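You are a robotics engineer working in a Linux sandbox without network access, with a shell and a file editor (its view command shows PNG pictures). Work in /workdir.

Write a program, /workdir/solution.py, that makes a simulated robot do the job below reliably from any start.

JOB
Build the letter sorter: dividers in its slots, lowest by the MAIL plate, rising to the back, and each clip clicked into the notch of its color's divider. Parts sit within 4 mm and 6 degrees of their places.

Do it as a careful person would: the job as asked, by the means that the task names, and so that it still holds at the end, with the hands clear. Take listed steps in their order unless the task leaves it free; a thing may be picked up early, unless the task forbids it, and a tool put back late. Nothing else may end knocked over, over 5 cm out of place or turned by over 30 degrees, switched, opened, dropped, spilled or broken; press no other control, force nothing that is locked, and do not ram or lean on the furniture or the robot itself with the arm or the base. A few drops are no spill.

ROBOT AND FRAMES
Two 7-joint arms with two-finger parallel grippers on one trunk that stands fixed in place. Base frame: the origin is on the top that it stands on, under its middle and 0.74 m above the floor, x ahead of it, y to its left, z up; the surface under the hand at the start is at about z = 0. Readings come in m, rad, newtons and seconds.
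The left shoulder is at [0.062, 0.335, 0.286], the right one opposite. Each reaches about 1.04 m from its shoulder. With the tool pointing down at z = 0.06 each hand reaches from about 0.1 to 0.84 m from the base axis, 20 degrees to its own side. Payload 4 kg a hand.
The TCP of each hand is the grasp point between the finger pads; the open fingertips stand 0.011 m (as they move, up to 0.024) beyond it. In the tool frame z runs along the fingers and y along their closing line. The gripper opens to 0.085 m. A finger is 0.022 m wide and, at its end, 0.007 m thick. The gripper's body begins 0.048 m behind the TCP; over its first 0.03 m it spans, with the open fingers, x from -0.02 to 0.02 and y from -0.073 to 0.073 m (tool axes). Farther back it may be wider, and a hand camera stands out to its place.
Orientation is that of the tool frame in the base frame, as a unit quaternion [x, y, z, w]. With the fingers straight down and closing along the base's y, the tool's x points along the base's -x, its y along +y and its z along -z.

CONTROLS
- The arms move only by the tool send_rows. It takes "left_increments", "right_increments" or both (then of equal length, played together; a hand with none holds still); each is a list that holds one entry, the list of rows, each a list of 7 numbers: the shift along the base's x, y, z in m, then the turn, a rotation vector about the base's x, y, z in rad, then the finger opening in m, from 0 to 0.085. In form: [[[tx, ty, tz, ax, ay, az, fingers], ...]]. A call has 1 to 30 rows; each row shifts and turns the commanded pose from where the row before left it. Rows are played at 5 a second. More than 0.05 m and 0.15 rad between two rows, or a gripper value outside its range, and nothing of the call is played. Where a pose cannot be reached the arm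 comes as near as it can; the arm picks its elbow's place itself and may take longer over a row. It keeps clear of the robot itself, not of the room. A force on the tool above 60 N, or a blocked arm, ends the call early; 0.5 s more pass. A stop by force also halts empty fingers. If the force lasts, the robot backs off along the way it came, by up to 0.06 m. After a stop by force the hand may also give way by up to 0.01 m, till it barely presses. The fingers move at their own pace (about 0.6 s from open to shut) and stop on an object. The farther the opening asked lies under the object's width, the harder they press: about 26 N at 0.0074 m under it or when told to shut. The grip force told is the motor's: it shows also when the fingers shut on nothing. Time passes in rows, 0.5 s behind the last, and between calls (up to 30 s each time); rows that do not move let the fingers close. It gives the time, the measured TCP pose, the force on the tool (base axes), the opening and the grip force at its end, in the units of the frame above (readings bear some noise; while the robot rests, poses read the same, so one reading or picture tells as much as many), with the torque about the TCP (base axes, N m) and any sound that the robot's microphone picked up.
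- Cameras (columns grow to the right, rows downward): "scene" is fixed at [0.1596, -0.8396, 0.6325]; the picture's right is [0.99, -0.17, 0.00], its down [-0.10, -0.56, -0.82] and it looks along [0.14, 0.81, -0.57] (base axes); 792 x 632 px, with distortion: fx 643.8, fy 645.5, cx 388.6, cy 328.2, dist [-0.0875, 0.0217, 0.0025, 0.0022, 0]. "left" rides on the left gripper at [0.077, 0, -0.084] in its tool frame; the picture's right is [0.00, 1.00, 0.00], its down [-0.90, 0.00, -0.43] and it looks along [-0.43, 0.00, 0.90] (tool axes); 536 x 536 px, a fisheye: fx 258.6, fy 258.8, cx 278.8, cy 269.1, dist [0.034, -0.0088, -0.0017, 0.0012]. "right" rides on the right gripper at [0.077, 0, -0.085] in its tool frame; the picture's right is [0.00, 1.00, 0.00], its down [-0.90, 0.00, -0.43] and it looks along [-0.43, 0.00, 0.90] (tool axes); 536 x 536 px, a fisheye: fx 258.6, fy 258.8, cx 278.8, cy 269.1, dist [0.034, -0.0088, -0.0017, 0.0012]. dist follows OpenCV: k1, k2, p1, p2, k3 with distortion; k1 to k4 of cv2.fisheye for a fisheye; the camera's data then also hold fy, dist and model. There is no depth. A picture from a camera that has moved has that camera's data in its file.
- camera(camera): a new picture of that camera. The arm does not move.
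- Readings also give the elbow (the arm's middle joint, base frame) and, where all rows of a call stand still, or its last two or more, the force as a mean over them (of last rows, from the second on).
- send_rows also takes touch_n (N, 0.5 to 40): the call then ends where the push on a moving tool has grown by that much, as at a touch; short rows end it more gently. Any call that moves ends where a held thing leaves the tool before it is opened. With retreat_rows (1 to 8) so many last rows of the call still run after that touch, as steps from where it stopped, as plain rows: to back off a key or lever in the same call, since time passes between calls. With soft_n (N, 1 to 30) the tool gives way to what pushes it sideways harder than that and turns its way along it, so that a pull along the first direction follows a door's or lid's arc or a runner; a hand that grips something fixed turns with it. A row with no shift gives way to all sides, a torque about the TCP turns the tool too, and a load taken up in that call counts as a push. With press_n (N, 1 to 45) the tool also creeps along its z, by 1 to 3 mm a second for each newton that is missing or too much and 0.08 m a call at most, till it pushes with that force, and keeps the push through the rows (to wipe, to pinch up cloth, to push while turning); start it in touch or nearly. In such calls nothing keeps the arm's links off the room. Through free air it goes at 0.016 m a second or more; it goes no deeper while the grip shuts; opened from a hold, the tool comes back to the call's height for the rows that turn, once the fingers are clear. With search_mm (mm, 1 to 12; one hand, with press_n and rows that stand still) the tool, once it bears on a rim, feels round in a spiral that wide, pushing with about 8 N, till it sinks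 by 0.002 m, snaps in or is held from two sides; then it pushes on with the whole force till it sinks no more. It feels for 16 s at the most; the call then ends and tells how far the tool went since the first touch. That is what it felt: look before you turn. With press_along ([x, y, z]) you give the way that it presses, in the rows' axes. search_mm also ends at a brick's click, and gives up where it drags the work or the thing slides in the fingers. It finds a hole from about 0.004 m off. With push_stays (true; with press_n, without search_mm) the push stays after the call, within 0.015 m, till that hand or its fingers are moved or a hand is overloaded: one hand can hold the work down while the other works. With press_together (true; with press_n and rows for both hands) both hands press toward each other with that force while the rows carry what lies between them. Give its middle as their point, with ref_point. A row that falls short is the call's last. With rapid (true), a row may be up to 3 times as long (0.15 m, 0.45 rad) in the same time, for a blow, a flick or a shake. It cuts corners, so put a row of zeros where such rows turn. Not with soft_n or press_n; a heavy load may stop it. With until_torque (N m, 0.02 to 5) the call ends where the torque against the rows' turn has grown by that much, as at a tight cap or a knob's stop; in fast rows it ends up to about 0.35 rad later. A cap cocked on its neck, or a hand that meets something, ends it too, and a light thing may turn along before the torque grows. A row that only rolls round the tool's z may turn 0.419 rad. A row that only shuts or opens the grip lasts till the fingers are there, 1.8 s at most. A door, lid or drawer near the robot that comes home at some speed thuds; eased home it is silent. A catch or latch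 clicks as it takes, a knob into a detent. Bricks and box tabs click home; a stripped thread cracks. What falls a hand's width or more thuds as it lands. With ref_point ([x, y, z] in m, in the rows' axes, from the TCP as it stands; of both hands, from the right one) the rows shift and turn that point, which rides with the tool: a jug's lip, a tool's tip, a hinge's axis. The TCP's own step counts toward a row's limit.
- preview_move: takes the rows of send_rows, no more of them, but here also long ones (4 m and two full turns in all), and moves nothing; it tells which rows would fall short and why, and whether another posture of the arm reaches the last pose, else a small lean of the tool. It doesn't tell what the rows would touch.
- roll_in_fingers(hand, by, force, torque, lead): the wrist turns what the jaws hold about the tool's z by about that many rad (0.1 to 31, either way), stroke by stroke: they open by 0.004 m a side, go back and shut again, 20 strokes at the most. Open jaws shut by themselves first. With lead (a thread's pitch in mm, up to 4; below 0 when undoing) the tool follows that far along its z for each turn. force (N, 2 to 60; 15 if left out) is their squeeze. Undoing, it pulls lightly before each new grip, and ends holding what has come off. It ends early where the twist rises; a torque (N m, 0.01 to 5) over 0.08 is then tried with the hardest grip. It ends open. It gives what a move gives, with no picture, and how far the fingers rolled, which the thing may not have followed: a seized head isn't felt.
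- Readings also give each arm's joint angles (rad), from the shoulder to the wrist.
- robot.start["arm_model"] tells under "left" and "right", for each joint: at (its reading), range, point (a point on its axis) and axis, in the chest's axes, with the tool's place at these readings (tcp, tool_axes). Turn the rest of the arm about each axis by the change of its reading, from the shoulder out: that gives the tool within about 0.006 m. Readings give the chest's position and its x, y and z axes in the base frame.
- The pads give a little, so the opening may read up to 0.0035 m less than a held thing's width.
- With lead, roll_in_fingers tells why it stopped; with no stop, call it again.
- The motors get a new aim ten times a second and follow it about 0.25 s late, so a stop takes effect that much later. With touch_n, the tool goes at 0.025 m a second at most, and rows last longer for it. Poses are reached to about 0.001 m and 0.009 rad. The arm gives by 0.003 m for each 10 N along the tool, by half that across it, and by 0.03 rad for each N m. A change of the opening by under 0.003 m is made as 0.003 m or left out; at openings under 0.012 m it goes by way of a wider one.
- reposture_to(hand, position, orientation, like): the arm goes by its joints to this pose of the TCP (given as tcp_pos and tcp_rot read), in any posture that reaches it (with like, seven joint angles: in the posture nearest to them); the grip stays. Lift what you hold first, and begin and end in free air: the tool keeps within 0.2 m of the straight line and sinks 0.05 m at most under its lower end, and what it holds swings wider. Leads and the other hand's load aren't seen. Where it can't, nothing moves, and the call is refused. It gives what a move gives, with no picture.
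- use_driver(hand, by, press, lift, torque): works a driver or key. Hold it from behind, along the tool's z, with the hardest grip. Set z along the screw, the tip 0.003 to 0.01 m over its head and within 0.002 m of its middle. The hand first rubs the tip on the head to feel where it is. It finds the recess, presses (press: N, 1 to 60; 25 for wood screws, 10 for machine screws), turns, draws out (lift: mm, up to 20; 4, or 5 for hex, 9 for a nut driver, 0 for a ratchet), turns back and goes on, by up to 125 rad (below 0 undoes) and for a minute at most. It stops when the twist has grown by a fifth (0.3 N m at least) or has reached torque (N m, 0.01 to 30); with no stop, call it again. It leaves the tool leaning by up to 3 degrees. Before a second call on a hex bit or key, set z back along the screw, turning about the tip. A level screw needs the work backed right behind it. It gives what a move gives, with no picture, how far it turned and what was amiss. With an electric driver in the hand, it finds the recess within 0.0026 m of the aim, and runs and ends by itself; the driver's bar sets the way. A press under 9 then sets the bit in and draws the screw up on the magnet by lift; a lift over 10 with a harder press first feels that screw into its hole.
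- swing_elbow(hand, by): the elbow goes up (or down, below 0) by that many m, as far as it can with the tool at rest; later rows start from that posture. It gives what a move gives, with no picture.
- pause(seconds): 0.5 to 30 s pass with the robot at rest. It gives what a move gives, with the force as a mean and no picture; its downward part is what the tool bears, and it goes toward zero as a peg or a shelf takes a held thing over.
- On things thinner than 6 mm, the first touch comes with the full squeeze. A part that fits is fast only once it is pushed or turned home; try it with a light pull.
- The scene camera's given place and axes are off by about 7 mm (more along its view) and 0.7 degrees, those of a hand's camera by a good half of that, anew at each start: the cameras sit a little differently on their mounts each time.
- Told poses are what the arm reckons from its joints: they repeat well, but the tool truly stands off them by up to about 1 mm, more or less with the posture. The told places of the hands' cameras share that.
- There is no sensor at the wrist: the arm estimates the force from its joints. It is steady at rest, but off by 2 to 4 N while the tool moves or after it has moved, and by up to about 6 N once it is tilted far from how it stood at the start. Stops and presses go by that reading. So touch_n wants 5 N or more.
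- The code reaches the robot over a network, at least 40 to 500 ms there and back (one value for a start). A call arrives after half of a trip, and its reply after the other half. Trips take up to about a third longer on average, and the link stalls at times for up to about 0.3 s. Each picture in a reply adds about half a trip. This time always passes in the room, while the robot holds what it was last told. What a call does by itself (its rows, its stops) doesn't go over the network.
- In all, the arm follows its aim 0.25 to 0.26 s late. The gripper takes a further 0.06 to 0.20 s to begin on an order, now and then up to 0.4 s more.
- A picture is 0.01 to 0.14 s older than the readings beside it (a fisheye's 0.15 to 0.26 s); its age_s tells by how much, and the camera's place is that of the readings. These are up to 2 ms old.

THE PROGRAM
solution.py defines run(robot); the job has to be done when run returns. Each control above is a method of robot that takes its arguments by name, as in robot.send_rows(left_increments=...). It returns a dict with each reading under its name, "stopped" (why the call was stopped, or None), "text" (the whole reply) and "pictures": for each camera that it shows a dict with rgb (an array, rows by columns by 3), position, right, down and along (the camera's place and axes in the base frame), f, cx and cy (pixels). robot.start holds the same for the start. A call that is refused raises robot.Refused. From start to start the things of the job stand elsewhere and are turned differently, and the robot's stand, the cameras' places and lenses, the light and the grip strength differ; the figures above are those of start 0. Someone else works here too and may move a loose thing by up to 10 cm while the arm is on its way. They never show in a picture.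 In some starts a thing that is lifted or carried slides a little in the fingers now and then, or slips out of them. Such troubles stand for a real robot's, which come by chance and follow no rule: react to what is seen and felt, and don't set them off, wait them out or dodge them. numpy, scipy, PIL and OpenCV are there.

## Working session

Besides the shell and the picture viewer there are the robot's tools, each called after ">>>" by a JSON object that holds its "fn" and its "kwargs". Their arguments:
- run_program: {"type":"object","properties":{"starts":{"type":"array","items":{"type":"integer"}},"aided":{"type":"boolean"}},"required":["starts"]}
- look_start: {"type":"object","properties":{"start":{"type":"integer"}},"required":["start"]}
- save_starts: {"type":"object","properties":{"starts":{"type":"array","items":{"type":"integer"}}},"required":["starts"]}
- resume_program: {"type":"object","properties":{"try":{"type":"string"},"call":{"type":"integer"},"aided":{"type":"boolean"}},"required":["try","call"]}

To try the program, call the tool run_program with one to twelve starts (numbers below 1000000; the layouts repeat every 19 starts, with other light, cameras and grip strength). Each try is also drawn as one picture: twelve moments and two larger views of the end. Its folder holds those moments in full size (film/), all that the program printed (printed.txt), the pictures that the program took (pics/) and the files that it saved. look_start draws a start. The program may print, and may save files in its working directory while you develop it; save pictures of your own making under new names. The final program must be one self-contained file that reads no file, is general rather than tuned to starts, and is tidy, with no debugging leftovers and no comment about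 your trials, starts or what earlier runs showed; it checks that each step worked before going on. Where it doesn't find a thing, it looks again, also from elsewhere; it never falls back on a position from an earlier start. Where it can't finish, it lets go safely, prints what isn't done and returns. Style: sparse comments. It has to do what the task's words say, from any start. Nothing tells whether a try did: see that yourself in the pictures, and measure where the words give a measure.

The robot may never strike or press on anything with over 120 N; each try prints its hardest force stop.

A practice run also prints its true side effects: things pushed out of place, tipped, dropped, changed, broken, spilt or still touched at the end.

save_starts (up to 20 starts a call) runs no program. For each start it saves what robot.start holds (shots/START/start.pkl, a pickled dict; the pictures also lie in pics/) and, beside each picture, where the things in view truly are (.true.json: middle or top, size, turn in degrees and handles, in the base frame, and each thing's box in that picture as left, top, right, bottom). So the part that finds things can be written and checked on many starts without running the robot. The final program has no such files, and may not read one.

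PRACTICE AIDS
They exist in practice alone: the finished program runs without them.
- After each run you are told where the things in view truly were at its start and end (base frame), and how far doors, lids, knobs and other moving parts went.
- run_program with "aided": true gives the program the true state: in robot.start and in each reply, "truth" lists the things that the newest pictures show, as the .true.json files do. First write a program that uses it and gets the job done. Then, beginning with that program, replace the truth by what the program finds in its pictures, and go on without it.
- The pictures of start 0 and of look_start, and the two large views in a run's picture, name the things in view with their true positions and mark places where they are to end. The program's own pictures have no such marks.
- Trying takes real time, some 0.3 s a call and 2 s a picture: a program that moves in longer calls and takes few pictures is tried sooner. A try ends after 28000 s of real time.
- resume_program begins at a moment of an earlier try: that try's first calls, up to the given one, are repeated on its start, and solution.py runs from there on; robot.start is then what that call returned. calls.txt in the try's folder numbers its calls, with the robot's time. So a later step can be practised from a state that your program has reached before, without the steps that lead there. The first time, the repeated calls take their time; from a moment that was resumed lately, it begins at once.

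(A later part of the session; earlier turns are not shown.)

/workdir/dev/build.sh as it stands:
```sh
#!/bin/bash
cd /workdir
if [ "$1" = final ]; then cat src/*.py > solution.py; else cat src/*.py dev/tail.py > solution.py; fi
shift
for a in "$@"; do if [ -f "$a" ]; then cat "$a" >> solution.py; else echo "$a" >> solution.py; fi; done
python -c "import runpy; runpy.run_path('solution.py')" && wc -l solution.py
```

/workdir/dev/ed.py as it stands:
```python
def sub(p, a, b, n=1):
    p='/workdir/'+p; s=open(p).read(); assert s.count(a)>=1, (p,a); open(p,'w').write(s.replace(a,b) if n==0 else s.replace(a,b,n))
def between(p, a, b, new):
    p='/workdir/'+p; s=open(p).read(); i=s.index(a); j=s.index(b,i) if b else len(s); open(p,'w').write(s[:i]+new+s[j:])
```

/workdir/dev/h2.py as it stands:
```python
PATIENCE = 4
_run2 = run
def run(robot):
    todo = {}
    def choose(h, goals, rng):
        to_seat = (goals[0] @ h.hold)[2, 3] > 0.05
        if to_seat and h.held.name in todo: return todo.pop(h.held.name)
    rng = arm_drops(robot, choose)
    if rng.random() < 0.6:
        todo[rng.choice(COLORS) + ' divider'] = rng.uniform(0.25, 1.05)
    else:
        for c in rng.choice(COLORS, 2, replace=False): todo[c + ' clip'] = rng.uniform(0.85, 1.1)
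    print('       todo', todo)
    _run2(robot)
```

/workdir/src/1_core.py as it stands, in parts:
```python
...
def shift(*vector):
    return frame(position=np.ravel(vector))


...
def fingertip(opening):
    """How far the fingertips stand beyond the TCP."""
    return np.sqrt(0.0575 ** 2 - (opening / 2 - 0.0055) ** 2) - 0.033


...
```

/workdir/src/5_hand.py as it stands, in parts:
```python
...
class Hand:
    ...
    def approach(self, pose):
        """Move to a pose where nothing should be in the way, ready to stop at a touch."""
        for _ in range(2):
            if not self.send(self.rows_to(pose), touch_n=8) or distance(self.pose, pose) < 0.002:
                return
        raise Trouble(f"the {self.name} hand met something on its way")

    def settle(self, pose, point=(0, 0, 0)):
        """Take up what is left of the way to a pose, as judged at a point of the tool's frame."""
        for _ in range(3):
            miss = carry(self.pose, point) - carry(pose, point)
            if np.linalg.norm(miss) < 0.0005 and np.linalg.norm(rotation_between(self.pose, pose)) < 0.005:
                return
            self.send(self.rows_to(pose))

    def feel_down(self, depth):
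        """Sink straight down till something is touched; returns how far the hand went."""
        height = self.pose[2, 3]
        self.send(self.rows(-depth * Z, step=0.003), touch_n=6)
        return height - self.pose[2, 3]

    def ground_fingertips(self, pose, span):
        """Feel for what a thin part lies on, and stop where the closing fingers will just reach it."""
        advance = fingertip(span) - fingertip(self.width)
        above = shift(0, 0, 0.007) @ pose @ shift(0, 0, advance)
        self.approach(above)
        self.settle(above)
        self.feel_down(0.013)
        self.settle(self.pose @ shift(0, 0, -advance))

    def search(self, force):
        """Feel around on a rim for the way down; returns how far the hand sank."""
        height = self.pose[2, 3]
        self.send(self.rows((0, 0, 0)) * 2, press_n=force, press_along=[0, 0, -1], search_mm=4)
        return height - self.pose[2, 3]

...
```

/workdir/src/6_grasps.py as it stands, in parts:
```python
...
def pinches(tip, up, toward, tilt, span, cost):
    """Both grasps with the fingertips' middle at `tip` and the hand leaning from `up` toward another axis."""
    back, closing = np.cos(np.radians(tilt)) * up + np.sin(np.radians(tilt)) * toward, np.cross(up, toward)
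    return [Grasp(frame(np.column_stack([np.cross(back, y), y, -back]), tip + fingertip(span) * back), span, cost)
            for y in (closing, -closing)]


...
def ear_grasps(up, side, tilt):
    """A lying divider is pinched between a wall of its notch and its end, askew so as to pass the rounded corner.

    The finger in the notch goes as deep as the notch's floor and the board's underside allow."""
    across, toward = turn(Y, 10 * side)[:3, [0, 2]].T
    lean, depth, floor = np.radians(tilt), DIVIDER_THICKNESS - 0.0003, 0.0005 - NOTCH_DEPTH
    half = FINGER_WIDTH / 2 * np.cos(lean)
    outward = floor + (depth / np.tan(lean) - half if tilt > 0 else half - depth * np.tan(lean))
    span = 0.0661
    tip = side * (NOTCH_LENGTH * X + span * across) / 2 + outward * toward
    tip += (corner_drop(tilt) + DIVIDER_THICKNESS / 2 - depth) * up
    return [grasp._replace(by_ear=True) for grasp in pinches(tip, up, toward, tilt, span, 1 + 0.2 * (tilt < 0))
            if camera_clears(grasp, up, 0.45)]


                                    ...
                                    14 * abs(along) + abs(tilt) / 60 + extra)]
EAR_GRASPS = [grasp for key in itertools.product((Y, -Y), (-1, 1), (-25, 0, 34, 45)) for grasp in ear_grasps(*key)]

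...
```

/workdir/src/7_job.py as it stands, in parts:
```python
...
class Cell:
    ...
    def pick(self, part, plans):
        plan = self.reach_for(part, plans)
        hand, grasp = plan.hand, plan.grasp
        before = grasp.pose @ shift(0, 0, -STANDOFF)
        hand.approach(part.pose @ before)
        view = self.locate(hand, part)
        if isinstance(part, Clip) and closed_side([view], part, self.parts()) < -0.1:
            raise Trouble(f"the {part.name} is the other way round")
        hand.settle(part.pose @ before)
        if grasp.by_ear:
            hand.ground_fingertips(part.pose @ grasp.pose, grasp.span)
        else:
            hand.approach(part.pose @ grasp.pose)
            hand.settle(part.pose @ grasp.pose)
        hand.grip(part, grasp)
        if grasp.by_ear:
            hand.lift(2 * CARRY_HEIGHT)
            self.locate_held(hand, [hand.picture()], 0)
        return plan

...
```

```bash
cd /workdir; grep -H "RESULT" runs/027_start*/printed.txt | sed 's/runs.027_//; s/printed.txt:RESULT//; s/np.float64//; s/ est .*//' | sort -k2,4 | cut -c1-200
```

```text
start11/ ('in', -25, 0, 8) left view 34 sunk 7.1 fz -2.1 -2.5 -3.4 grip 0.1 0 0 w [36.0, 0, 0, 0] moved None
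start2/ ('in', -25, 0, 8) right view 55 sunk 12.4 fz -1.0 3.0 2.6 grip 0.1 0 0 w [35.5, 0, 0, 0] moved None
start4/ ('in', -25, 0, 8) right view 36 sunk 7.4 fz -1.3 -1.2 -2.8 grip 0.0 0 0 w [36.0, 0, 0, 0] moved None
start2/ ('in', 0, 0, 3) left view 67 sunk 0.2 fz 5.8 4.5 3.6 grip 0.0 0 0 w [30.5, 0, 0, 0] moved None
start2/ ('in', 0, 0, 8) left view 73 sunk 7.9 fz -0.2 0.4 -1.5 grip 0.0 0 0 w [35.2, 0, 0, 0] moved None
start7/ ('in', 0, 0, 8) left view 23 sunk 4.2 fz 0.0 0.9 1.0 grip 0.1 0 0 w [35.6, 0, 0, 0] moved None
start2/ ('in', 20, 0, 8) left view 29 sunk 12.0 fz -0.3 3.2 2.0 grip 0.1 0 0 w [35.5, 0, 0, 0] moved None
start7/ ('in', 20, 0, 8) left view 46 sunk 6.9 fz 0.5 1.0 0.6 grip 0.0 0 0 w [34.8, 0, 0, 0] moved None
start2/ ('in', 34, 0, 3) left view 42 sunk 12.1 fz 0.0 2.3 1.0 grip 0.1 0 0 w [30.0, 0, 0, 0] moved None
start2/ ('in', 34, 0, 8) left view 86 sunk 8.5 fz -0.9 1.2 0.6 grip 0.0 0 0 w [35.5, 0, 0, 0] moved None
start4/ ('in', 34, 0, 3) left view 23 sunk 9.1 fz 0.5 0.2 0.3 grip 0.0 0 0 w [30.0, 0, 0, 0] moved None
start4/ ('in', 34, 0, 8) left view 60 sunk 8.2 fz 2.3 0.8 0.5 grip 0.2 0 0 w [35.5, 0, 0, 0] moved None
start7/ ('in', 34, 0, 3) left view 59 sunk 7.2 fz 0.4 0.9 0.2 grip 0.0 0 0 w [29.6, 0, 0, 0] moved None
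start2/ ('in', 45, 0, 8) left view 92 sunk 8.8 fz -0.7 0.3 -1.2 grip 0.0 0 0 w [35.5, 0, 0, 0] moved None
start4/ ('in', 45, 0, 8) left view 66 sunk 9.4 fz 1.8 0.5 0.3 grip 0.0 0 0 w [35.3, 0, 0, 0] moved None
start11/ ('out', 0, 10, 12) left view 23 sunk 7.5 fz -2.1 0.2 1.6 grip 31.8 31.2 32.4 w [65.5, 65.5, 65.5, 65.5] moved ((0.93), [0.3, -0.4, 0.3, -15.1, -0.3, -3.3])
start2/ ('out', 0, 10, 12) right view 35 sunk 12.3 fz -0.6 0.1 1.8 grip 31.5 31.8 31.3 w [66.0, 66.0, 66.0, 66.0] moved ((0.71), [0.1, 2.3, -0.3, -5.8, 0.6, -0.1])
start4/ ('out', 0, 10, 12) left view 81 sunk 4.1 fz 0.5 0.0 7.0 grip 0.9 0 0 w [52.3, 0, 0, 0] moved None
start7/ ('out', 0, 10, 12) left view 52 sunk 8.7 fz 0.7 2.1 2.9 grip 26.5 27.1 26.8 w [66.3, 66.0, 66.0, 66.0] moved ((0.9), [1.0, -1.1, -0.4, -13.6, -0.4, -3.2])
start2/ ('out', 34, 10, 12) left view 23 sunk 12.9 fz -1.3 -0.2 0.7 grip 1.0 0 0 w [54.5, 0, 0, 0] moved None
start4/ ('out', 34, 10, 12) left view 72 sunk 8.1 fz 1.1 1.3 3.7 grip 42.0 40.0 0.1 w [65.3, 65.3, 54.5, 54.5] moved ((0.07), [1.0, -0.3, 0.1, -10.5, 3.8, 18.2])
start7/ ('out', 34, 10, 12) left view 40 sunk 8.5 fz -0.7 0.6 3.3 grip 26.9 0.0 0 w [65.3, 54.1, 0, 0] moved None
start2/ ('out', 45, 10, 12) left view 79 sunk 7.9 fz -0.4 0.4 3.6 grip 31.6 31.8 31.6 w [65.5, 65.3, 65.3, 65.3] moved ((0.95), [1.5, -0.7, -0.1, -28.4, 0.6, 4.9])
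start2/ ('out', 45, 10, 3) left view 48 sunk 11.7 fz 0.8 1.6 0.8 grip 17.3 17.2 17.0 w [66.0, 66.0, 66.0, 66.0] moved ((0.94), [1.9, -3.8, -3.1, 1.9, 0.5, -0.3])
start4/ ('out', 45, 10, 12) left view 53 sunk 7.7 fz -0.5 1.1 3.4 grip 43.9 43.9 44.0 w [65.5, 65.5, 65.5, 65.5] moved ((0.94), [0.1, 0.4, -1.7, -22.1, 0.4, 4.2])
start4/ ('out', 45, 10, 3) right view 29 sunk 7.3 fz -1.4 -1.7 5.3 grip 16.6 16.3 21.6 w [65.5, 65.5, 65.5, 65.5] moved ((0.95), [0.6, -0.2, 0.5, -31.7, 0.1, -5.5])
start7/ ('out', 45, 10, 12) left view 29 sunk 8.1 fz -0.6 1.9 2.9 grip 26.8 26.1 26.3 w [65.5, 65.3, 65.3, 65.3] moved ((0.95), [0.2, -0.1, -1.7, -28.0, 0.1, -4.5])
start7/ ('out', 45, 10, 3) right view 65 sunk 6.8 fz -0.4 0.7 6.0 grip 16.0 16.1 15.5 w [65.5, 65.5, 65.5, 65.5] moved ((0.96), [2.0, -0.5, -0.3, -32.4, 0.1, -5.9])
start2/ ('out', 55, 10, 12) left view 61 sunk 12.6 fz 0.4 -0.3 0.5 grip 0.3 0 0 w [54.0, 0, 0, 0] moved None
start4/ ('out', 55, 10, 12) left view 42 sunk 8.5 fz 1.9 1.4 3.6 grip 43.2 43.8 43.8 w [65.5, 65.5, 65.5, 65.5] moved ((0.94), [-0.4, 0.2, -2.7, -8.1, -0.1, 1.8])
start7/ ('out', 55, 10, 12) left view 74 sunk 8.2 fz 0.3 1.2 3.2 grip 27.4 26.5 27.3 w [65.5, 65.5, 65.5, 65.5] moved ((0.95), [0.3, -0.2, -1.9, -17.4, 0.3, -3.4])
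```

```bash
cd /workdir; python - <<'EOF'
exec(open('/workdir/dev/ed.py').read())
between('src/5_hand.py','    def ground_fingertips','    def search','''    def ground_fingertips(self, pose):
        """Set the fingertips on what a thin part lies on, so that they close along it."""
        above = shift(0, 0, 0.006) @ pose
        self.approach(above)
        self.settle(above)
        self.feel_down(0.0115)

''')
sub('src/7_job.py','hand.ground_fingertips(part.pose @ grasp.pose, grasp.span)','hand.ground_fingertips(part.pose @ grasp.pose @ shift(0, 0, fingertip(grasp.span) - fingertip(hand.width)))')
sub('src/6_grasps.py','''pinches(tip, up, toward, tilt, span, 1 + 0.2 * (tilt < 0))''','''pinches(tip, up, toward, tilt, span, 1 + 0.4 * (tilt != 45))''')
sub('src/6_grasps.py','(-25, 0, 34, 45)','(-25, 0, 45, 55)')
EOF
python - <<'EOF'
exec(open('/workdir/dev/ed.py').read())
sub('src/7_job.py','hand.ground_fingertips(part.pose @ grasp.pose @ shift(0, 0, fingertip(grasp.span) - fingertip(hand.width)))','hand.ground_fingertips(part.pose @ grasp.pose, grasp.span)')
between('src/5_hand.py','    def ground_fingertips','    def search','''    def ground_fingertips(self, pose, span):
        """Set the open fingertips on what a thin part lies on, so that they close along it."""
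        above = shift(0, 0, 0.007) @ pose @ shift(0, 0, fingertip(span) - fingertip(self.width))
        self.approach(above)
        self.settle(above)
        self.feel_down(0.0115)

''')
EOF
for s in 1 4 6 8 10 11 2 3 7 9; do echo == $s; grep "todo\|DROP\|Looking\|built\|Not done" runs/025_start$s/trace.txt | cut -c1-140 | head -9; done
```

```text
== 1
       todo {'blue divider': 0.8663273225754552}
Looking again: the right hand met something on its way.
       DROP blue divider 0.8663273225754552 [269.  32. 218.]
Looking again: the blue divider slipped out of the fingers.
Looking again: the fingers did not close on the blue divider.
Looking again: the fingers did not close on the blue divider.
Looking again: the fingers did not close on the blue divider.
Looking again: the blue divider slipped out of the fingers.
Not done: the blue divider is not in its slot; the red clip is not clicked on; the yellow clip is not clicked on; the green clip is not clic
== 4
       todo {'green divider': 0.7506980086291188}
       DROP green divider 0.7506980086291188 [285. 267. 221.]
Looking again: the green divider slipped out of the fingers.
Looking again: the fingers did not close on the green divider.
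Looking again: no hand can reach the yellow clip.
Looking again: no hand can reach the yellow clip.
Looking again: no hand can reach the yellow clip.
Looking again: no hand can reach the yellow clip.
The letter sorter is built.
== 6
       todo {'green divider': 0.921816174867355}
       DROP green divider 0.921816174867355 [292. 189. 162.]
Looking again: the green divider slipped out of the fingers.
Looking again: the fingers did not close on the green divider.
Looking again: the fingers did not close on the green divider.
Looking again: the fingers did not close on the green divider.
Looking again: the fingers did not close on the green divider.
Not done: the green divider is not in its slot; the blue divider is not in its slot; the red clip is not clicked on; the yellow clip is not 
== 8
       todo {'red divider': 0.9135744909991897}
       DROP red divider 0.9135744909991897 [194.  -7. 190.]
Looking again: the red divider slipped out of the fingers.
Looking again: no hand can reach the red divider.
Looking again: no hand can reach the red divider.
Looking again: no hand can reach the red divider.
Looking again: no hand can reach the red divider.
Not done: the red divider is not in its slot; the yellow divider is not in its slot; the green divider is not in its slot; the blue divider 
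== 10
       todo {'green divider': 0.6496560016860224}
       DROP green divider 0.6496560016860224 [285. 244. 183.]
Looking again: the green divider is not to be seen in the fingers.
Looking again: no hand can reach the yellow clip.
The letter sorter is built.
== 11
       todo {'green divider': 0.27758790346830936}
       DROP green divider 0.27758790346830936 [223. 397. 189.]
Looking again: the green divider slipped out of the fingers.
Looking again: the fingers did not close on the green divider.
Looking again: the green divider slipped out of the fingers.
Looking again: the fingers did not close on the green divider.
Looking again: the green divider slipped out of the fingers.
Not done: the green divider is not in its slot; the blue divider is not in its slot; the red clip is not clicked on; the yellow clip is not 
== 2
       todo {'yellow clip': 0.9370278356973494, 'blue clip': 1.0528313998460472}
       DROP yellow clip 0.9370278356973494 [200. 147. 128.]
Looking again: the yellow clip slipped out of the fingers.
Looking again: no hand can reach the yellow clip.
Looking again: no hand can reach the yellow clip.
Looking again: the yellow clip is not to be seen.
Looking again: no hand can reach the yellow clip.
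Looking again: no hand can reach the yellow clip.
Looking again: no hand can reach the yellow clip.
== 3
       todo {'red clip': 0.9738747175408147, 'green clip': 0.8590456944243499}
       DROP red clip 0.9738747175408147 [211.   7. 103.]
Looking again: the red clip slipped out of the fingers.
Looking again: the yellow clip is not where it was.
       DROP green clip 0.8590456944243499 [287. -39. 154.]
Looking again: the green clip slipped out of the fingers.
Looking again: no hand can reach the green clip.
Looking again: no hand can reach the green clip.
Looking again: no hand can reach the green clip.
== 7
       todo {'green clip': 1.0180029074327752, 'yellow clip': 0.9095557234110496}
Looking again: the red clip is not where it was.
       DROP yellow clip 0.9095557234110496 [207. 120. 133.]
Looking again: the yellow clip slipped out of the fingers.
Looking again: no hand can reach the yellow clip.
Looking again: no hand can reach the yellow clip.
Looking again: no hand can reach the yellow clip.
Looking again: no hand can reach the yellow clip.
Not done: the yellow divider is not in its slot; the yellow clip is not clicked on; the green clip is not clicked on; the blue clip is not c
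== 9
       todo {'green clip': 1.0157242150015626, 'yellow clip': 0.8626210478935705}
Looking again: the red clip is not where it was.
       DROP yellow clip 0.8626210478935705 [257.  12. 133.]
Looking again: the yellow clip slipped out of the fingers.
Looking again: no hand can reach the yellow clip.
Looking again: no hand can reach the yellow clip.
Looking again: no hand can reach the yellow clip.
Looking again: no hand can reach the yellow clip.
Not done: the yellow divider is not in its slot; the yellow clip is not clicked on; the green clip is not clicked on; the blue clip is not c
```

```bash
cd /workdir; cp -r src bak/src_028pre; dev/build.sh dev dev/drop.py dev/h2.py; free -m; nproc
```

```text
1981 solution.py
               total        used        free      shared  buff/cache   available
Mem:            3984         380        3494          13         341        3604
Swap:              0           0           0
2
```

>>> {"fn": "run_program", "kwargs": {"starts": [1,6,11,4,2,3,7,9], "aided": true}}

```text
start 1: the program ran to its end; ended at 757 s after 333 calls; force stops 0; side effects: none; picture: runs/028_start1/film.png
truly, at the start (base frame, m): red striped divider middle [0.19, -0.12, 0.038], turned -79.0 degrees; yellow striped divider middle [0.161, 0.312, 0.046], turned -86.0 degrees; green striped divider middle [0.221, 0.317, 0.054], turned -86.0 degrees; blue striped divider middle [0.249, -0.109, 0.062], turned -79.0 degrees; red label clip middle [0.323, -0.258, 0.007], turned 150.0 degrees; yellow label clip middle [0.187, -0.377, 0.007], turned 96.0 degrees; green label clip middle [0.236, -0.244, 0.007], turned -167.0 degrees; blue label clip middle [0.182, -0.288, 0.007], turned -100.0 degrees; button of the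 rear black pen middle [0.417, -0.334, 0.121], slid to -0.0 (shut 0.0, open 0.006); teal marker cap middle [0.397, -0.328, 0.117], turned -164.0 degrees; button of the blue pen middle [0.423, -0.374, 0.121], slid to -0.0 (shut 0.0, open 0.006); button of the side black pen middle [0.397, -0.397, 0.12], slid to -0.0 (shut 0.0, open 0.006); green highlighter cap middle [0.361, -0.345, 0.107], turned -163.0 degrees; button of the front black pen middle [0.352, -0.379, 0.127], slid to -0.0 (shut 0.0, open 0.006); black pen middle [0.397, -0.364, 0.06], turned 144.0 degrees; blue pen middle [0.387, -0.372, 0.061], turned 152.0 degrees
truly, at the end (base frame, m): red striped divider middle [0.17, 0.09, 0.042], turned -90.0 degrees; yellow striped divider middle [0.198, 0.09, 0.05], turned -90.0 degrees; green striped divider middle [0.224, 0.09, 0.058], turned -90.0 degrees; blue striped divider middle [0.244, 0.037, 0.074], turned -90.0 degrees; red label clip middle [0.323, -0.258, 0.007], turned 150.0 degrees; yellow label clip middle [0.187, -0.377, 0.007], turned 96.0 degrees; green label clip middle [0.236, -0.244, 0.007], turned -167.0 degrees; blue label clip middle [0.182, -0.288, 0.007], turned -100.0 degrees; near louvred closet door middle [0.545, 0.729, 0.281], turned to -0.0 degrees (shut 0.0, open 75.0); rose quartz stone middle [0.349, 0.507, 0.063], turned -85.0 degrees; button of the side black pen middle [0.397, -0.397, 0.12], slid to -0.0 (shut 0.0, open 0.006); button of the front black pen middle [0.352, -0.379, 0.127], slid to -0.0 (shut 0.0, open 0.006); labelled envelope middle [0.467, 0.527, 0.001], turned -99.0 degrees; button of the blue pen middle [0.423, -0.374, 0.121], slid to -0.0 (shut 0.0, open 0.006); black pen middle [0.575, 0.53, 0.029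], turned -66.0 degrees; dried starfish middle [0.284, 0.594, 0.043], turned -42.0 degrees
truly, parts that move: button of the rear black pen slides from 0 (shut) to 6 (open) mm: -0 at the start, -0 to -0 on the way, -0 at the end; button of the blue pen slides from 0 (shut) to 6 (open) mm: -0 at the start, -0 to -0 on the way, -0 at the end; button of the side black pen slides from 0 (shut) to 6 (open) mm: -0 at the start, -0 to -0 on the way, -0 at the end; button of the front black pen slides from 0 (shut) to 6 (open) mm: -0 at the start, -0 to -0 on the way, -0 at the end; near louvred closet door turns from 0 (shut) to 75 (open) degrees: -0 at the start, -0 to -0 on the way, -0 at the end; top pages of the notebook turns from 0 (shut) to 178 (open) degrees: -0 at the start, -0 to -0 on the way, -0 at the end
Looking again: the blue divider slipped out of the fingers.
Looking again: the green divider is not to be seen.
Looking again: the green divider is not to be seen.
Looking again: the green divider is not to be seen.
Looking again: the green divider is not to be seen.
Not done: the green divider is not in its slot; the blue divider is not in its slot; the red clip is not clicked on; the yellow clip is not clicked on; the green clip is not clicked on; the blue clip is not clicked on.
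cpu 251 MB 505

start 6: the program ran to its end; ended at 1042 s after 409 calls; force stops 0; side effects: none; picture: runs/028_start6/film.png
truly, at the start (base frame, m): red striped divider middle [0.205, -0.066, 0.038], turned -86.0 degrees; yellow striped divider middle [0.215, 0.355, 0.046], turned -90.0 degrees; green striped divider middle [0.275, 0.355, 0.054], turned -90.0 degrees; blue striped divider middle [0.265, -0.062, 0.062], turned -86.0 degrees; red label clip middle [0.312, -0.186, 0.007], turned -151.0 degrees; yellow label clip middle [0.334, -0.399, 0.007], turned 60.0 degrees; green label clip middle [0.21, -0.309, 0.007], turned 0.0 degrees; blue label clip middle [0.23, -0.238, 0.007], turned -35.0 degrees; button of the rear black pen middle [0.467, -0.284, 0.121], slid to -0.0 (shut 0.0, open 0.006); teal marker cap middle [0.447, -0.278, 0.117], turned -164.0 degrees; button of the blue pen middle [0.473, -0.324, 0.121], slid to -0.0 (shut 0.0, open 0.006); button of the front black pen middle [0.402, -0.329, 0.127], slid to -0.0 (shut 0.0, open 0.006); button of the side black pen middle [0.447, -0.347, 0.12], slid to -0.0 (shut 0.0, open 0.006); green highlighter cap middle [0.411, -0.295, 0.107], turned -163.0 degrees; black pen middle [0.447, -0.314, 0.06], turned 144.0 degrees; black pen middle [0.419, -0.304, 0.063], turned 170.0 degrees
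truly, at the end (base frame, m): red striped divider middle [0.22, 0.14, 0.042], turned -90.0 degrees; yellow striped divider middle [0.248, 0.14, 0.05], turned -90.0 degrees; green striped divider middle [0.394, 0.1, 0.008], turned 60.0 degrees; blue striped divider middle [0.265, -0.062, 0.062], turned -86.0 degrees; red label clip middle [0.312, -0.186, 0.007], turned -151.0 degrees; yellow label clip middle [0.334, -0.399, 0.007], turned 60.0 degrees; green label clip middle [0.21, -0.309, 0.007], turned 0.0 degrees; blue label clip middle [0.23, -0.238, 0.007], turned -35.0 degrees; rose quartz stone middle [0.399, 0.557, 0.063], turned -85.0 degrees; near louvred closet door middle [0.595, 0.779, 0.281], turned to -0.0 degrees (shut 0.0, open 75.0); note sheet middle [0.38, 0.387, 0.0], its own corners [[0.331, 0.463, 0.0], [0.291, 0.371, 0.0], [0.428, 0.311, 0.0], [0.469, 0.402, 0.0]], 100% lying open; navy box lid middle [0.326, 0.616, 0.019], turned -92.0 degrees; dried starfish middle [0.334, 0.644, 0.043], turned -42.0 degrees; button of the side black pen middle [0.447, -0.347, 0.12], slid to -0.0 (shut 0.0, open 0.006); labelled envelope middle [0.517, 0.577, 0.001], turned -99.0 degrees; button of the front black pen middle [0.402, -0.329, 0.127], slid to -0.0 (shut 0.0, open 0.006)
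truly, parts that move: button of the rear black pen slides from 0 (shut) to 6 (open) mm: -0 at the start, -0 to -0 on the way, -0 at the end; button of the blue pen slides from 0 (shut) to 6 (open) mm: -0 at the start, -0 to -0 on the way, -0 at the end; button of the front black pen slides from 0 (shut) to 6 (open) mm: -0 at the start, -0 to -0 on the way, -0 at the end; button of the side black pen slides from 0 (shut) to 6 (open) mm: -0 at the start, -0 to -0 on the way, -0 at the end; near louvred closet door turns from 0 (shut) to 75 (open) degrees: -0 at the start, -0 to -0 on the way, -0 at the end
Looking again: the green divider slipped out of the fingers.
Looking again: the green divider slipped out of the fingers.
Looking again: the green divider slipped out of the fingers.
Looking again: the fingers did not close on the green divider.
Looking again: the green divider slipped out of the fingers.
Not done: the green divider is not in its slot; the blue divider is not in its slot; the red clip is not clicked on; the yellow clip is not clicked on; the green clip is not clicked on; the blue clip is not clicked on.
cpu 163 MB 509

start 11: the program ran to its end; ended at 1904 s after 827 calls; force stops 0; side effects: none; picture: runs/028_start11/film.png
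truly, at the start (base frame, m): red striped divider middle [0.162, -0.039, 0.038], turned -87.0 degrees; yellow striped divider middle [0.156, 0.444, 0.046], turned -88.0 degrees; green striped divider middle [0.216, 0.447, 0.054], turned -88.0 degrees; blue striped divider middle [0.222, -0.036, 0.062], turned -87.0 degrees; red label clip middle [0.287, -0.024, 0.007], turned -26.0 degrees; yellow label clip middle [0.175, -0.325, 0.007], turned 59.0 degrees; green label clip middle [0.226, -0.16, 0.007], turned -129.0 degrees; blue label clip middle [0.277, -0.15, 0.013], turned -108.0 degrees; teal marker cap middle [0.397, -0.228, 0.117], turned -164.0 degrees; button of the rear black pen middle [0.417, -0.234, 0.121], slid to -0.0 (shut 0.0, open 0.006); green highlighter cap middle [0.361, -0.245, 0.107], turned -163.0 degrees; bank notice envelope middle [0.491, -0.008, 0.02], turned 179.0 degrees; stapled course notes middle [0.473, 0.02, 0.005], turned -88.0 degrees; button of the front black pen middle [0.352, -0.279, 0.127], slid to -0.0 (shut 0.0, open 0.006); button of the blue pen middle [0.423, -0.274, 0.121], slid to -0.0 (shut 0.0, open 0.006); stapled loan statement middle [0.485, 0.034, 0.005], turned -92.0 degrees
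truly, at the end (base frame, m): red striped divider middle [0.17, 0.19, 0.042], turned -90.0 degrees; yellow striped divider middle [0.198, 0.19, 0.05], turned 90.0 degrees; green striped divider middle [0.226, 0.19, 0.058], turned -90.0 degrees; blue striped divider middle [0.254, 0.19, 0.066], turned -90.0 degrees; red label clip middle [0.17, 0.19, 0.069], turned 90.0 degrees; yellow label clip middle [0.198, 0.19, 0.085], turned 90.0 degrees; green label clip middle [0.226, 0.19, 0.101], turned -90.0 degrees; blue label clip middle [0.254, 0.19, 0.117], turned -90.0 degrees; rose quartz stone middle [0.349, 0.607, 0.063], turned -85.0 degrees; note sheet middle [0.33, 0.437, 0.0], its own corners [[0.281, 0.513, 0.0], [0.241, 0.421, 0.0], [0.378, 0.361, 0.0], [0.419, 0.452, 0.0]], 100% lying open; near louvred closet door middle [0.545, 0.829, 0.281], turned to -0.0 degrees (shut 0.0, open 75.0); paper shredder middle [0.185, -0.9, 0.173], turned -90.0 degrees; shredder switch middle [0.11, -0.883, 0.352], slid to 0.0 (shut 0.0, open 0.036); phone bill envelope middle [0.559, 0.297, 0.017], turned -2.0 degrees; labelled envelope middle [0.467, 0.627, 0.001], turned -99.0 degrees; rent notice envelope middle [0.557, 0.285, 0.015], turned 1.0 degrees
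truly, parts that move: button of the rear black pen slides from 0 (shut) to 6 (open) mm: -0 at the start, -0 to -0 on the way, -0 at the end; button of the front black pen slides from 0 (shut) to 6 (open) mm: -0 at the start, -0 to -0 on the way, -0 at the end; button of the blue pen slides from 0 (shut) to 6 (open) mm: -0 at the start, -0 to -0 on the way, -0 at the end; button of the side black pen slides from 0 (shut) to 6 (open) mm: -0 at the start, -0 to -0 on the way, -0 at the end; near louvred closet door turns from 0 (shut) to 75 (open) degrees: -0 at the start, -0 to -0 on the way, -0 at the end; closet side desk drawer slides from 0 (shut) to 300 (open) mm: 0 at the start, 0 to 0 on the way, 0 at the end; shredder switch slides from 0 (shut) to 36 (open) mm: 0 at the start, 0 to 0 on the way, 0 at the end
Looking again: the green divider slipped out of the fingers.
Looking again: no hand can reach the green divider.
Looking again: the green divider slipped out of the fingers.
Looking again: the fingers did not close on the green divider.
Looking again: the left hand finds no way to its goal.
The letter sorter is built.
cpu 233 MB 500

start 4: the program ran to its end; ended at 1295 s after 632 calls; force stops 0; side effects: none; picture: runs/028_start4/film.png
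truly, at the start (base frame, m): red striped divider middle [0.248, -0.053, 0.038], turned -55.0 degrees; yellow striped divider middle [0.211, 0.434, 0.046], turned -94.0 degrees; green striped divider middle [0.271, 0.43, 0.054], turned -94.0 degrees; blue striped divider middle [0.297, -0.018, 0.062], turned -55.0 degrees; red label clip middle [0.312, -0.175, 0.007], turned 168.0 degrees; yellow label clip middle [0.221, -0.286, 0.007], turned -97.0 degrees; green label clip middle [0.333, -0.232, 0.007], turned 91.0 degrees; blue label clip middle [0.247, -0.217, 0.007], turned 160.0 degrees; teal marker cap middle [0.447, -0.228, 0.117], turned -164.0 degrees; button of the rear black pen middle [0.467, -0.234, 0.121], slid to -0.0 (shut 0.0, open 0.006); green highlighter cap middle [0.411, -0.245, 0.107], turned -163.0 degrees; button of the blue pen middle [0.473, -0.274, 0.121], slid to -0.0 (shut 0.0, open 0.006); button of the front black pen middle [0.402, -0.279, 0.127], slid to -0.0 (shut 0.0, open 0.006); button of the side black pen middle [0.447, -0.297, 0.12], slid to -0.0 (shut 0.0, open 0.006); black pen middle [0.419, -0.254, 0.063], turned 170.0 degrees; black pen middle [0.447, -0.264, 0.06], turned 144.0 degrees
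truly, at the end (base frame, m): red striped divider middle [0.22, 0.19, 0.042], turned -90.0 degrees; yellow striped divider middle [0.248, 0.19, 0.05], turned -90.0 degrees; green striped divider middle [0.276, 0.19, 0.058], turned -90.0 degrees; blue striped divider middle [0.304, 0.19, 0.066], turned -90.0 degrees; red label clip middle [0.22, 0.19, 0.069], turned -90.0 degrees; yellow label clip middle [0.248, 0.19, 0.085], turned -90.0 degrees; green label clip middle [0.276, 0.19, 0.101], turned 90.0 degrees; blue label clip middle [0.304, 0.19, 0.117], turned 90.0 degrees; rose quartz stone middle [0.398, 0.607, 0.063], turned -85.0 degrees; shredder switch middle [0.16, -0.883, 0.352], slid to 0.0 (shut 0.0, open 0.036); note sheet middle [0.38, 0.433, 0.0], its own corners [[0.334, 0.511, 0.0], [0.291, 0.42, 0.0], [0.427, 0.356, 0.0], [0.47, 0.447, 0.0]], 100% lying open; paper shredder middle [0.235, -0.9, 0.173], turned -90.0 degrees; divider holder middle [0.241, 0.432, 0.01], turned -94.0 degrees; navy box lid middle [0.326, 0.666, 0.019], turned -92.0 degrees; labelled envelope middle [0.517, 0.627, 0.001], turned -99.0 degrees; near louvred closet door middle [0.595, 0.829, 0.281], turned to -0.0 degrees (shut 0.0, open 75.0)
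truly, parts that move: button of the rear black pen slides from 0 (shut) to 6 (open) mm: -0 at the start, -0 to -0 on the way, -0 at the end; button of the blue pen slides from 0 (shut) to 6 (open) mm: -0 at the start, -0 to -0 on the way, -0 at the end; button of the front black pen slides from 0 (shut) to 6 (open) mm: -0 at the start, -0 to -0 on the way, -0 at the end; button of the side black pen slides from 0 (shut) to 6 (open) mm: -0 at the start, -0 to -0 on the way, -0 at the end; near louvred closet door turns from 0 (shut) to 75 (open) degrees: -0 at the start, -0 to -0 on the way, -0 at the end; shredder switch slides from 0 (shut) to 36 (open) mm: 0 at the start, 0 to 0 on the way, 0 at the end
Looking again: the green divider slipped out of the fingers.
The letter sorter is built.
cpu 129 MB 495

start 2: the program ran to its end; ended at 1378 s after 619 calls; force stops 0; side effects: none; picture: runs/028_start2/film.png
truly, at the start (base frame, m): red striped divider middle [0.181, -0.005, 0.038], turned -106.0 degrees; yellow striped divider middle [0.157, 0.392, 0.046], turned -86.0 degrees; green striped divider middle [0.217, 0.396, 0.054], turned -86.0 degrees; blue striped divider middle [0.239, -0.022, 0.062], turned -106.0 degrees; red label clip middle [0.277, -0.174, 0.007], turned 69.0 degrees; yellow label clip middle [0.163, -0.338, 0.007], turned 173.0 degrees; green label clip middle [0.281, -0.295, 0.007], turned 115.0 degrees; blue label clip middle [0.221, -0.141, 0.007], turned 10.0 degrees; button of the rear black pen middle [0.417, -0.234, 0.121], slid to -0.0 (shut 0.0, open 0.006); teal marker cap middle [0.397, -0.228, 0.117], turned -164.0 degrees; button of the blue pen middle [0.423, -0.274, 0.121], slid to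 -0.0 (shut 0.0, open 0.006); green highlighter cap middle [0.361, -0.245, 0.107], turned -163.0 degrees; button of the front black pen middle [0.352, -0.279, 0.127], slid to -0.0 (shut 0.0, open 0.006); button of the side black pen middle [0.397, -0.297, 0.12], slid to -0.0 (shut 0.0, open 0.006); folded receipt middle [0.548, 0.261, 0.022], turned 0.0 degrees; folded reminder middle [0.558, 0.26, 0.025], turned -1.0 degrees
truly, at the end (base frame, m): red striped divider middle [0.17, 0.19, 0.042], turned -90.0 degrees; yellow striped divider middle [0.198, 0.19, 0.05], turned 90.0 degrees; green striped divider middle [0.226, 0.19, 0.058], turned -90.0 degrees; blue striped divider middle [0.397, 0.268, 0.018], turned 159.0 degrees; red label clip middle [0.277, -0.174, 0.007], turned 69.0 degrees; yellow label clip middle [0.163, -0.338, 0.007], turned 173.0 degrees; green label clip middle [0.281, -0.295, 0.007], turned 115.0 degrees; blue label clip middle [0.221, -0.141, 0.007], turned 10.0 degrees; rose quartz stone middle [0.348, 0.607, 0.063], turned -85.0 degrees; note sheet middle [0.33, 0.437, 0.0], its own corners [[0.281, 0.513, 0.0], [0.241, 0.421, 0.0], [0.378, 0.361, 0.0], [0.419, 0.453, 0.0]], 100% lying open; near louvred closet door middle [0.545, 0.829, 0.281], turned to -0.0 degrees (shut 0.0, open 75.0); paper shredder middle [0.185, -0.9, 0.173], turned -90.0 degrees; shredder switch middle [0.11, -0.883, 0.352], slid to 0.0 (shut 0.0, open 0.036); phone bill envelope middle [0.559, 0.296, 0.017], turned -3.0 degrees; labelled envelope middle [0.467, 0.627, 0.001], turned -99.0 degrees; rent notice envelope middle [0.557, 0.284, 0.015], turned 0.0 degrees
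truly, parts that move: button of the rear black pen slides from 0 (shut) to 6 (open) mm: -0 at the start, -0 to -0 on the way, -0 at the end; button of the blue pen slides from 0 (shut) to 6 (open) mm: -0 at the start, -0 to -0 on the way, -0 at the end; button of the front black pen slides from 0 (shut) to 6 (open) mm: -0 at the start, -0 to -0 on the way, -0 at the end; button of the side black pen slides from 0 (shut) to 6 (open) mm: -0 at the start, -0 to -0 on the way, -0 at the end; near louvred closet door turns from 0 (shut) to 75 (open) degrees: -0 at the start, -0 to -0 on the way, -0 at the end; shredder switch slides from 0 (shut) to 36 (open) mm: 0 at the start, 0 to 0 on the way, 0 at the end
Looking again: the fingers did not close on the yellow divider.
Looking again: the blue divider slipped out of the fingers.
Looking again: the fingers did not close on the blue divider.
Looking again: the blue divider is not where it was.
Looking again: the sorter is not where it was.
Looking again: the sorter is not where it was.
Not done: the blue divider is not in its slot; the red clip is not clicked on; the yellow clip is not clicked on; the green clip is not clicked on; the blue clip is not clicked on.
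cpu 192 MB 499

start 3: the program ran to its end; ended at 1831 s after 851 calls; force stops 0; side effects: none; picture: runs/028_start3/film.png
truly, at the start (base frame, m): red striped divider middle [0.281, -0.176, 0.038], turned -88.0 degrees; yellow striped divider middle [0.208, 0.255, 0.046], turned -85.0 degrees; green striped divider middle [0.268, 0.26, 0.054], turned -85.0 degrees; blue striped divider middle [0.34, -0.173, 0.062], turned -88.0 degrees; red label clip middle [0.33, -0.308, 0.007], turned -108.0 degrees; yellow label clip middle [0.279, -0.375, 0.007], turned -121.0 degrees; green label clip middle [0.207, -0.411, 0.007], turned 53.0 degrees; blue label clip middle [0.207, -0.286, 0.013], turned -63.0 degrees; button of the rear black pen middle [0.467, -0.384, 0.121], slid to -0.0 (shut 0.0, open 0.006); button of the front black pen middle [0.402, -0.429, 0.127], slid to -0.0 (shut 0.0, open 0.006); teal marker cap middle [0.447, -0.378, 0.117], turned -164.0 degrees; button of the blue pen middle [0.473, -0.424, 0.121], slid to -0.0 (shut 0.0, open 0.006); button of the side black pen middle [0.447, -0.447, 0.12], slid to -0.0 (shut 0.0, open 0.006); green highlighter cap middle [0.411, -0.395, 0.107], turned -163.0 degrees; black pen middle [0.419, -0.404, 0.063], turned 170.0 degrees; black pen middle [0.447, -0.414, 0.06], turned 144.0 degrees
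truly, at the end (base frame, m): red striped divider middle [0.22, 0.04, 0.042], turned -90.0 degrees; yellow striped divider middle [0.248, 0.04, 0.05], turned -90.0 degrees; green striped divider middle [0.276, 0.039, 0.058], turned -90.0 degrees; blue striped divider middle [0.304, 0.039, 0.066], turned -90.0 degrees; red label clip middle [0.22, 0.04, 0.069], turned 90.0 degrees; yellow label clip middle [0.248, 0.04, 0.085], turned -90.0 degrees; green label clip middle [0.26, -0.002, 0.037], turned 84.0 degrees; blue label clip middle [0.207, -0.286, 0.013], turned -63.0 degrees; near louvred closet door middle [0.595, 0.679, 0.281], turned to -0.0 degrees (shut 0.0, open 75.0); rose quartz stone middle [0.399, 0.457, 0.063], turned -85.0 degrees; button of the front black pen middle [0.402, -0.429, 0.127], slid to -0.0 (shut 0.0, open 0.006); button of the side black pen middle [0.447, -0.447, 0.12], slid to -0.0 (shut 0.0, open 0.006); dried starfish middle [0.334, 0.544, 0.043], turned -42.0 degrees; navy box lid middle [0.326, 0.516, 0.019], turned -92.0 degrees; button of the blue pen middle [0.473, -0.424, 0.121], slid to -0.0 (shut 0.0, open 0.006); green highlighter cap middle [0.411, -0.395, 0.107], turned -163.0 degrees
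truly, parts that move: button of the rear black pen slides from 0 (shut) to 6 (open) mm: -0 at the start, -0 to -0 on the way, -0 at the end; button of the front black pen slides from 0 (shut) to 6 (open) mm: -0 at the start, -0 to -0 on the way, -0 at the end; button of the blue pen slides from 0 (shut) to 6 (open) mm: -0 at the start, -0 to -0 on the way, -0 at the end; button of the side black pen slides from 0 (shut) to 6 (open) mm: -0 at the start, -0 to -0 on the way, -0 at the end; near louvred closet door turns from 0 (shut) to 75 (open) degrees: -0 at the start, -0 to -0 on the way, -0 at the end
Looking again: the red clip slipped out of the fingers.
Looking again: the green clip slipped out of the fingers.
Looking again: no hand can reach the green clip.
Looking again: the green clip is not where it was.
Looking again: no hand can reach the green clip.
Looking again: no hand can reach the green clip.
Not done: the yellow divider is not in its slot; the green clip is not clicked on; the blue clip is not clicked on.
cpu 252 MB 514

start 7: the program ran to its end; ended at 1349 s after 611 calls; force stops 0; side effects: none; picture: runs/028_start7/film.png
truly, at the start (base frame, m): red striped divider middle [0.163, -0.037, 0.038], turned -90.0 degrees; yellow striped divider middle [0.163, 0.393, 0.046], turned -92.0 degrees; green striped divider middle [0.222, 0.391, 0.054], turned -92.0 degrees; blue striped divider middle [0.223, -0.037, 0.062], turned -90.0 degrees; red label clip middle [0.28, -0.073, 0.007], turned 16.0 degrees; yellow label clip middle [0.176, -0.203, 0.007], turned 178.0 degrees; green label clip middle [0.28, -0.141, 0.007], turned 89.0 degrees; blue label clip middle [0.206, -0.156, 0.007], turned -176.0 degrees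; teal marker cap middle [0.397, -0.228, 0.117], turned -164.0 degrees; button of the rear black pen middle [0.417, -0.234, 0.121], slid to -0.0 (shut 0.0, open 0.006); green highlighter cap middle [0.361, -0.245, 0.107], turned -163.0 degrees; button of the front black pen middle [0.352, -0.279, 0.127], slid to -0.0 (shut 0.0, open 0.006); button of the blue pen middle [0.423, -0.274, 0.121], slid to -0.0 (shut 0.0, open 0.006); bank notice envelope middle [0.491, -0.008, 0.02], turned 179.0 degrees; black pen middle [0.369, -0.254, 0.063], turned 170.0 degrees; button of the side black pen middle [0.397, -0.297, 0.12], slid to -0.0 (shut 0.0, open 0.006)
truly, at the end (base frame, m): red striped divider middle [0.172, 0.186, 0.042], turned -90.0 degrees; yellow striped divider middle [0.198, 0.187, 0.05], turned 90.0 degrees; green striped divider middle [0.229, 0.186, 0.058], turned -90.0 degrees; blue striped divider middle [0.255, 0.186, 0.066], turned -90.0 degrees; red label clip middle [0.172, 0.186, 0.069], turned -90.0 degrees; yellow label clip middle [0.214, 0.107, 0.032], turned -90.0 degrees; green label clip middle [0.28, -0.141, 0.007], turned 89.0 degrees; blue label clip middle [0.206, -0.156, 0.007], turned -176.0 degrees; rose quartz stone middle [0.348, 0.607, 0.063], turned -85.0 degrees; note sheet middle [0.33, 0.437, 0.0], its own corners [[0.281, 0.513, 0.0], [0.241, 0.421, 0.0], [0.378, 0.361, 0.0], [0.419, 0.453, 0.0]], 100% lying open; near louvred closet door middle [0.545, 0.829, 0.281], turned to -0.0 degrees (shut 0.0, open 75.0); paper shredder middle [0.185, -0.9, 0.173], turned -90.0 degrees; shredder switch middle [0.11, -0.883, 0.352], slid to 0.0 (shut 0.0, open 0.036); phone bill envelope middle [0.559, 0.296, 0.017], turned -3.0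 degrees; labelled envelope middle [0.467, 0.627, 0.001], turned -99.0 degrees; rent notice envelope middle [0.557, 0.284, 0.015], turned 0.0 degrees
truly, parts that move: button of the rear black pen slides from 0 (shut) to 6 (open) mm: -0 at the start, -0 to -0 on the way, -0 at the end; button of the front black pen slides from 0 (shut) to 6 (open) mm: -0 at the start, -0 to -0 on the way, -0 at the end; button of the blue pen slides from 0 (shut) to 6 (open) mm: -0 at the start, -0 to -0 on the way, -0 at the end; button of the side black pen slides from 0 (shut) to 6 (open) mm: -0 at the start, -0 to -0 on the way, -0 at the end; near louvred closet door turns from 0 (shut) to 75 (open) degrees: -0 at the start, -0 to -0 on the way, -0 at the end; shredder switch slides from 0 (shut) to 36 (open) mm: 0 at the start, 0 to 0 on the way, 0 at the end
Looking again: the yellow clip is not where it was.
Looking again: the yellow clip slipped out of the fingers.
Looking again: the fingers did not close on the yellow clip.
Looking again: the fingers did not close on the yellow clip.
Looking again: the fingers did not close on the yellow clip.
Not done: the yellow clip is not clicked on; the green clip is not clicked on; the blue clip is not clicked on.
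cpu 181 MB 532

start 9: the program ran to its end; ended at 1627 s after 722 calls; force stops 0; side effects: none; picture: runs/028_start9/film.png
truly, at the start (base frame, m): red striped divider middle [0.264, -0.111, 0.038], turned -85.0 degrees; yellow striped divider middle [0.215, 0.305, 0.046], turned -90.0 degrees; green striped divider middle [0.275, 0.305, 0.054], turned -90.0 degrees; blue striped divider middle [0.324, -0.105, 0.062], turned -85.0 degrees; red label clip middle [0.351, -0.299, 0.007], turned 33.0 degrees; yellow label clip middle [0.287, -0.262, 0.013], turned -107.0 degrees; green label clip middle [0.251, -0.326, 0.007], turned -11.0 degrees; blue label clip middle [0.226, -0.27, 0.013], turned -100.0 degrees; button of the rear black pen middle [0.467, -0.334, 0.121], slid to -0.0 (shut 0.0, open 0.006); teal marker cap middle [0.447, -0.328, 0.117], turned -164.0 degrees; button of the blue pen middle [0.473, -0.374, 0.121], slid to -0.0 (shut 0.0, open 0.006); button of the front black pen middle [0.402, -0.379, 0.127], slid to -0.0 (shut 0.0, open 0.006); green highlighter cap middle [0.411, -0.345, 0.107], turned -163.0 degrees; button of the side black pen middle [0.447, -0.397, 0.12], slid to -0.0 (shut 0.0, open 0.006); black pen middle [0.419, -0.354, 0.063], turned 170.0 degrees; black pen middle [0.447, -0.364, 0.06], turned 144.0 degrees
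truly, at the end (base frame, m): red striped divider middle [0.22, 0.09, 0.042], turned -90.0 degrees; yellow striped divider middle [0.248, 0.09, 0.05], turned -90.0 degrees; green striped divider middle [0.276, 0.09, 0.058], turned -90.0 degrees; blue striped divider middle [0.304, 0.09, 0.066], turned -90.0 degrees; red label clip middle [0.22, 0.09, 0.069], turned 90.0 degrees; yellow label clip middle [0.261, 0.007, 0.037], turned -90.0 degrees; green label clip middle [0.251, -0.326, 0.007], turned -11.0 degrees; blue label clip middle [0.226, -0.27, 0.013], turned -100.0 degrees; rose quartz stone middle [0.399, 0.507, 0.063], turned -85.0 degrees; near louvred closet door middle [0.595, 0.729, 0.281], turned to -0.0 degrees (shut 0.0, open 75.0); dried starfish middle [0.334, 0.594, 0.043], turned -42.0 degrees; button of the side black pen middle [0.447, -0.397, 0.12], slid to -0.0 (shut 0.0, open 0.006); navy box lid middle [0.326, 0.566, 0.019], turned -92.0 degrees; button of the front black pen middle [0.402, -0.379, 0.127], slid to -0.0 (shut 0.0, open 0.006); button of the blue pen middle [0.473, -0.374, 0.121], slid to -0.0 (shut 0.0, open 0.006); note sheet middle [0.38, 0.337, 0.0], its own corners [[0.331, 0.413, 0.0], [0.291, 0.321, 0.0], [0.428, 0.261, 0.0], [0.469, 0.352, 0.0]], 100% lying open
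truly, parts that move: button of the rear black pen slides from 0 (shut) to 6 (open) mm: -0 at the start, -0 to -0 on the way, -0 at the end; button of the blue pen slides from 0 (shut) to 6 (open) mm: -0 at the start, -0 to -0 on the way, -0 at the end; button of the front black pen slides from 0 (shut) to 6 (open) mm: -0 at the start, -0 to -0 on the way, -0 at the end; button of the side black pen slides from 0 (shut) to 6 (open) mm: -0 at the start, -0 to -0 on the way, -0 at the end; near louvred closet door turns from 0 (shut) to 75 (open) degrees: -0 at the start, -0 to -0 on the way, -0 at the end
Looking again: the red clip is not where it was.
Looking again: the yellow clip slipped out of the fingers.
Looking again: no hand can reach the yellow clip.
Looking again: no hand can reach the yellow clip.
Looking again: no hand can reach the yellow clip.
Looking again: no hand can reach the yellow clip.
Not done: the yellow divider is not in its slot; the yellow clip is not clicked on; the green clip is not clicked on; the blue clip is not clicked on.
cpu 249 MB 536
```

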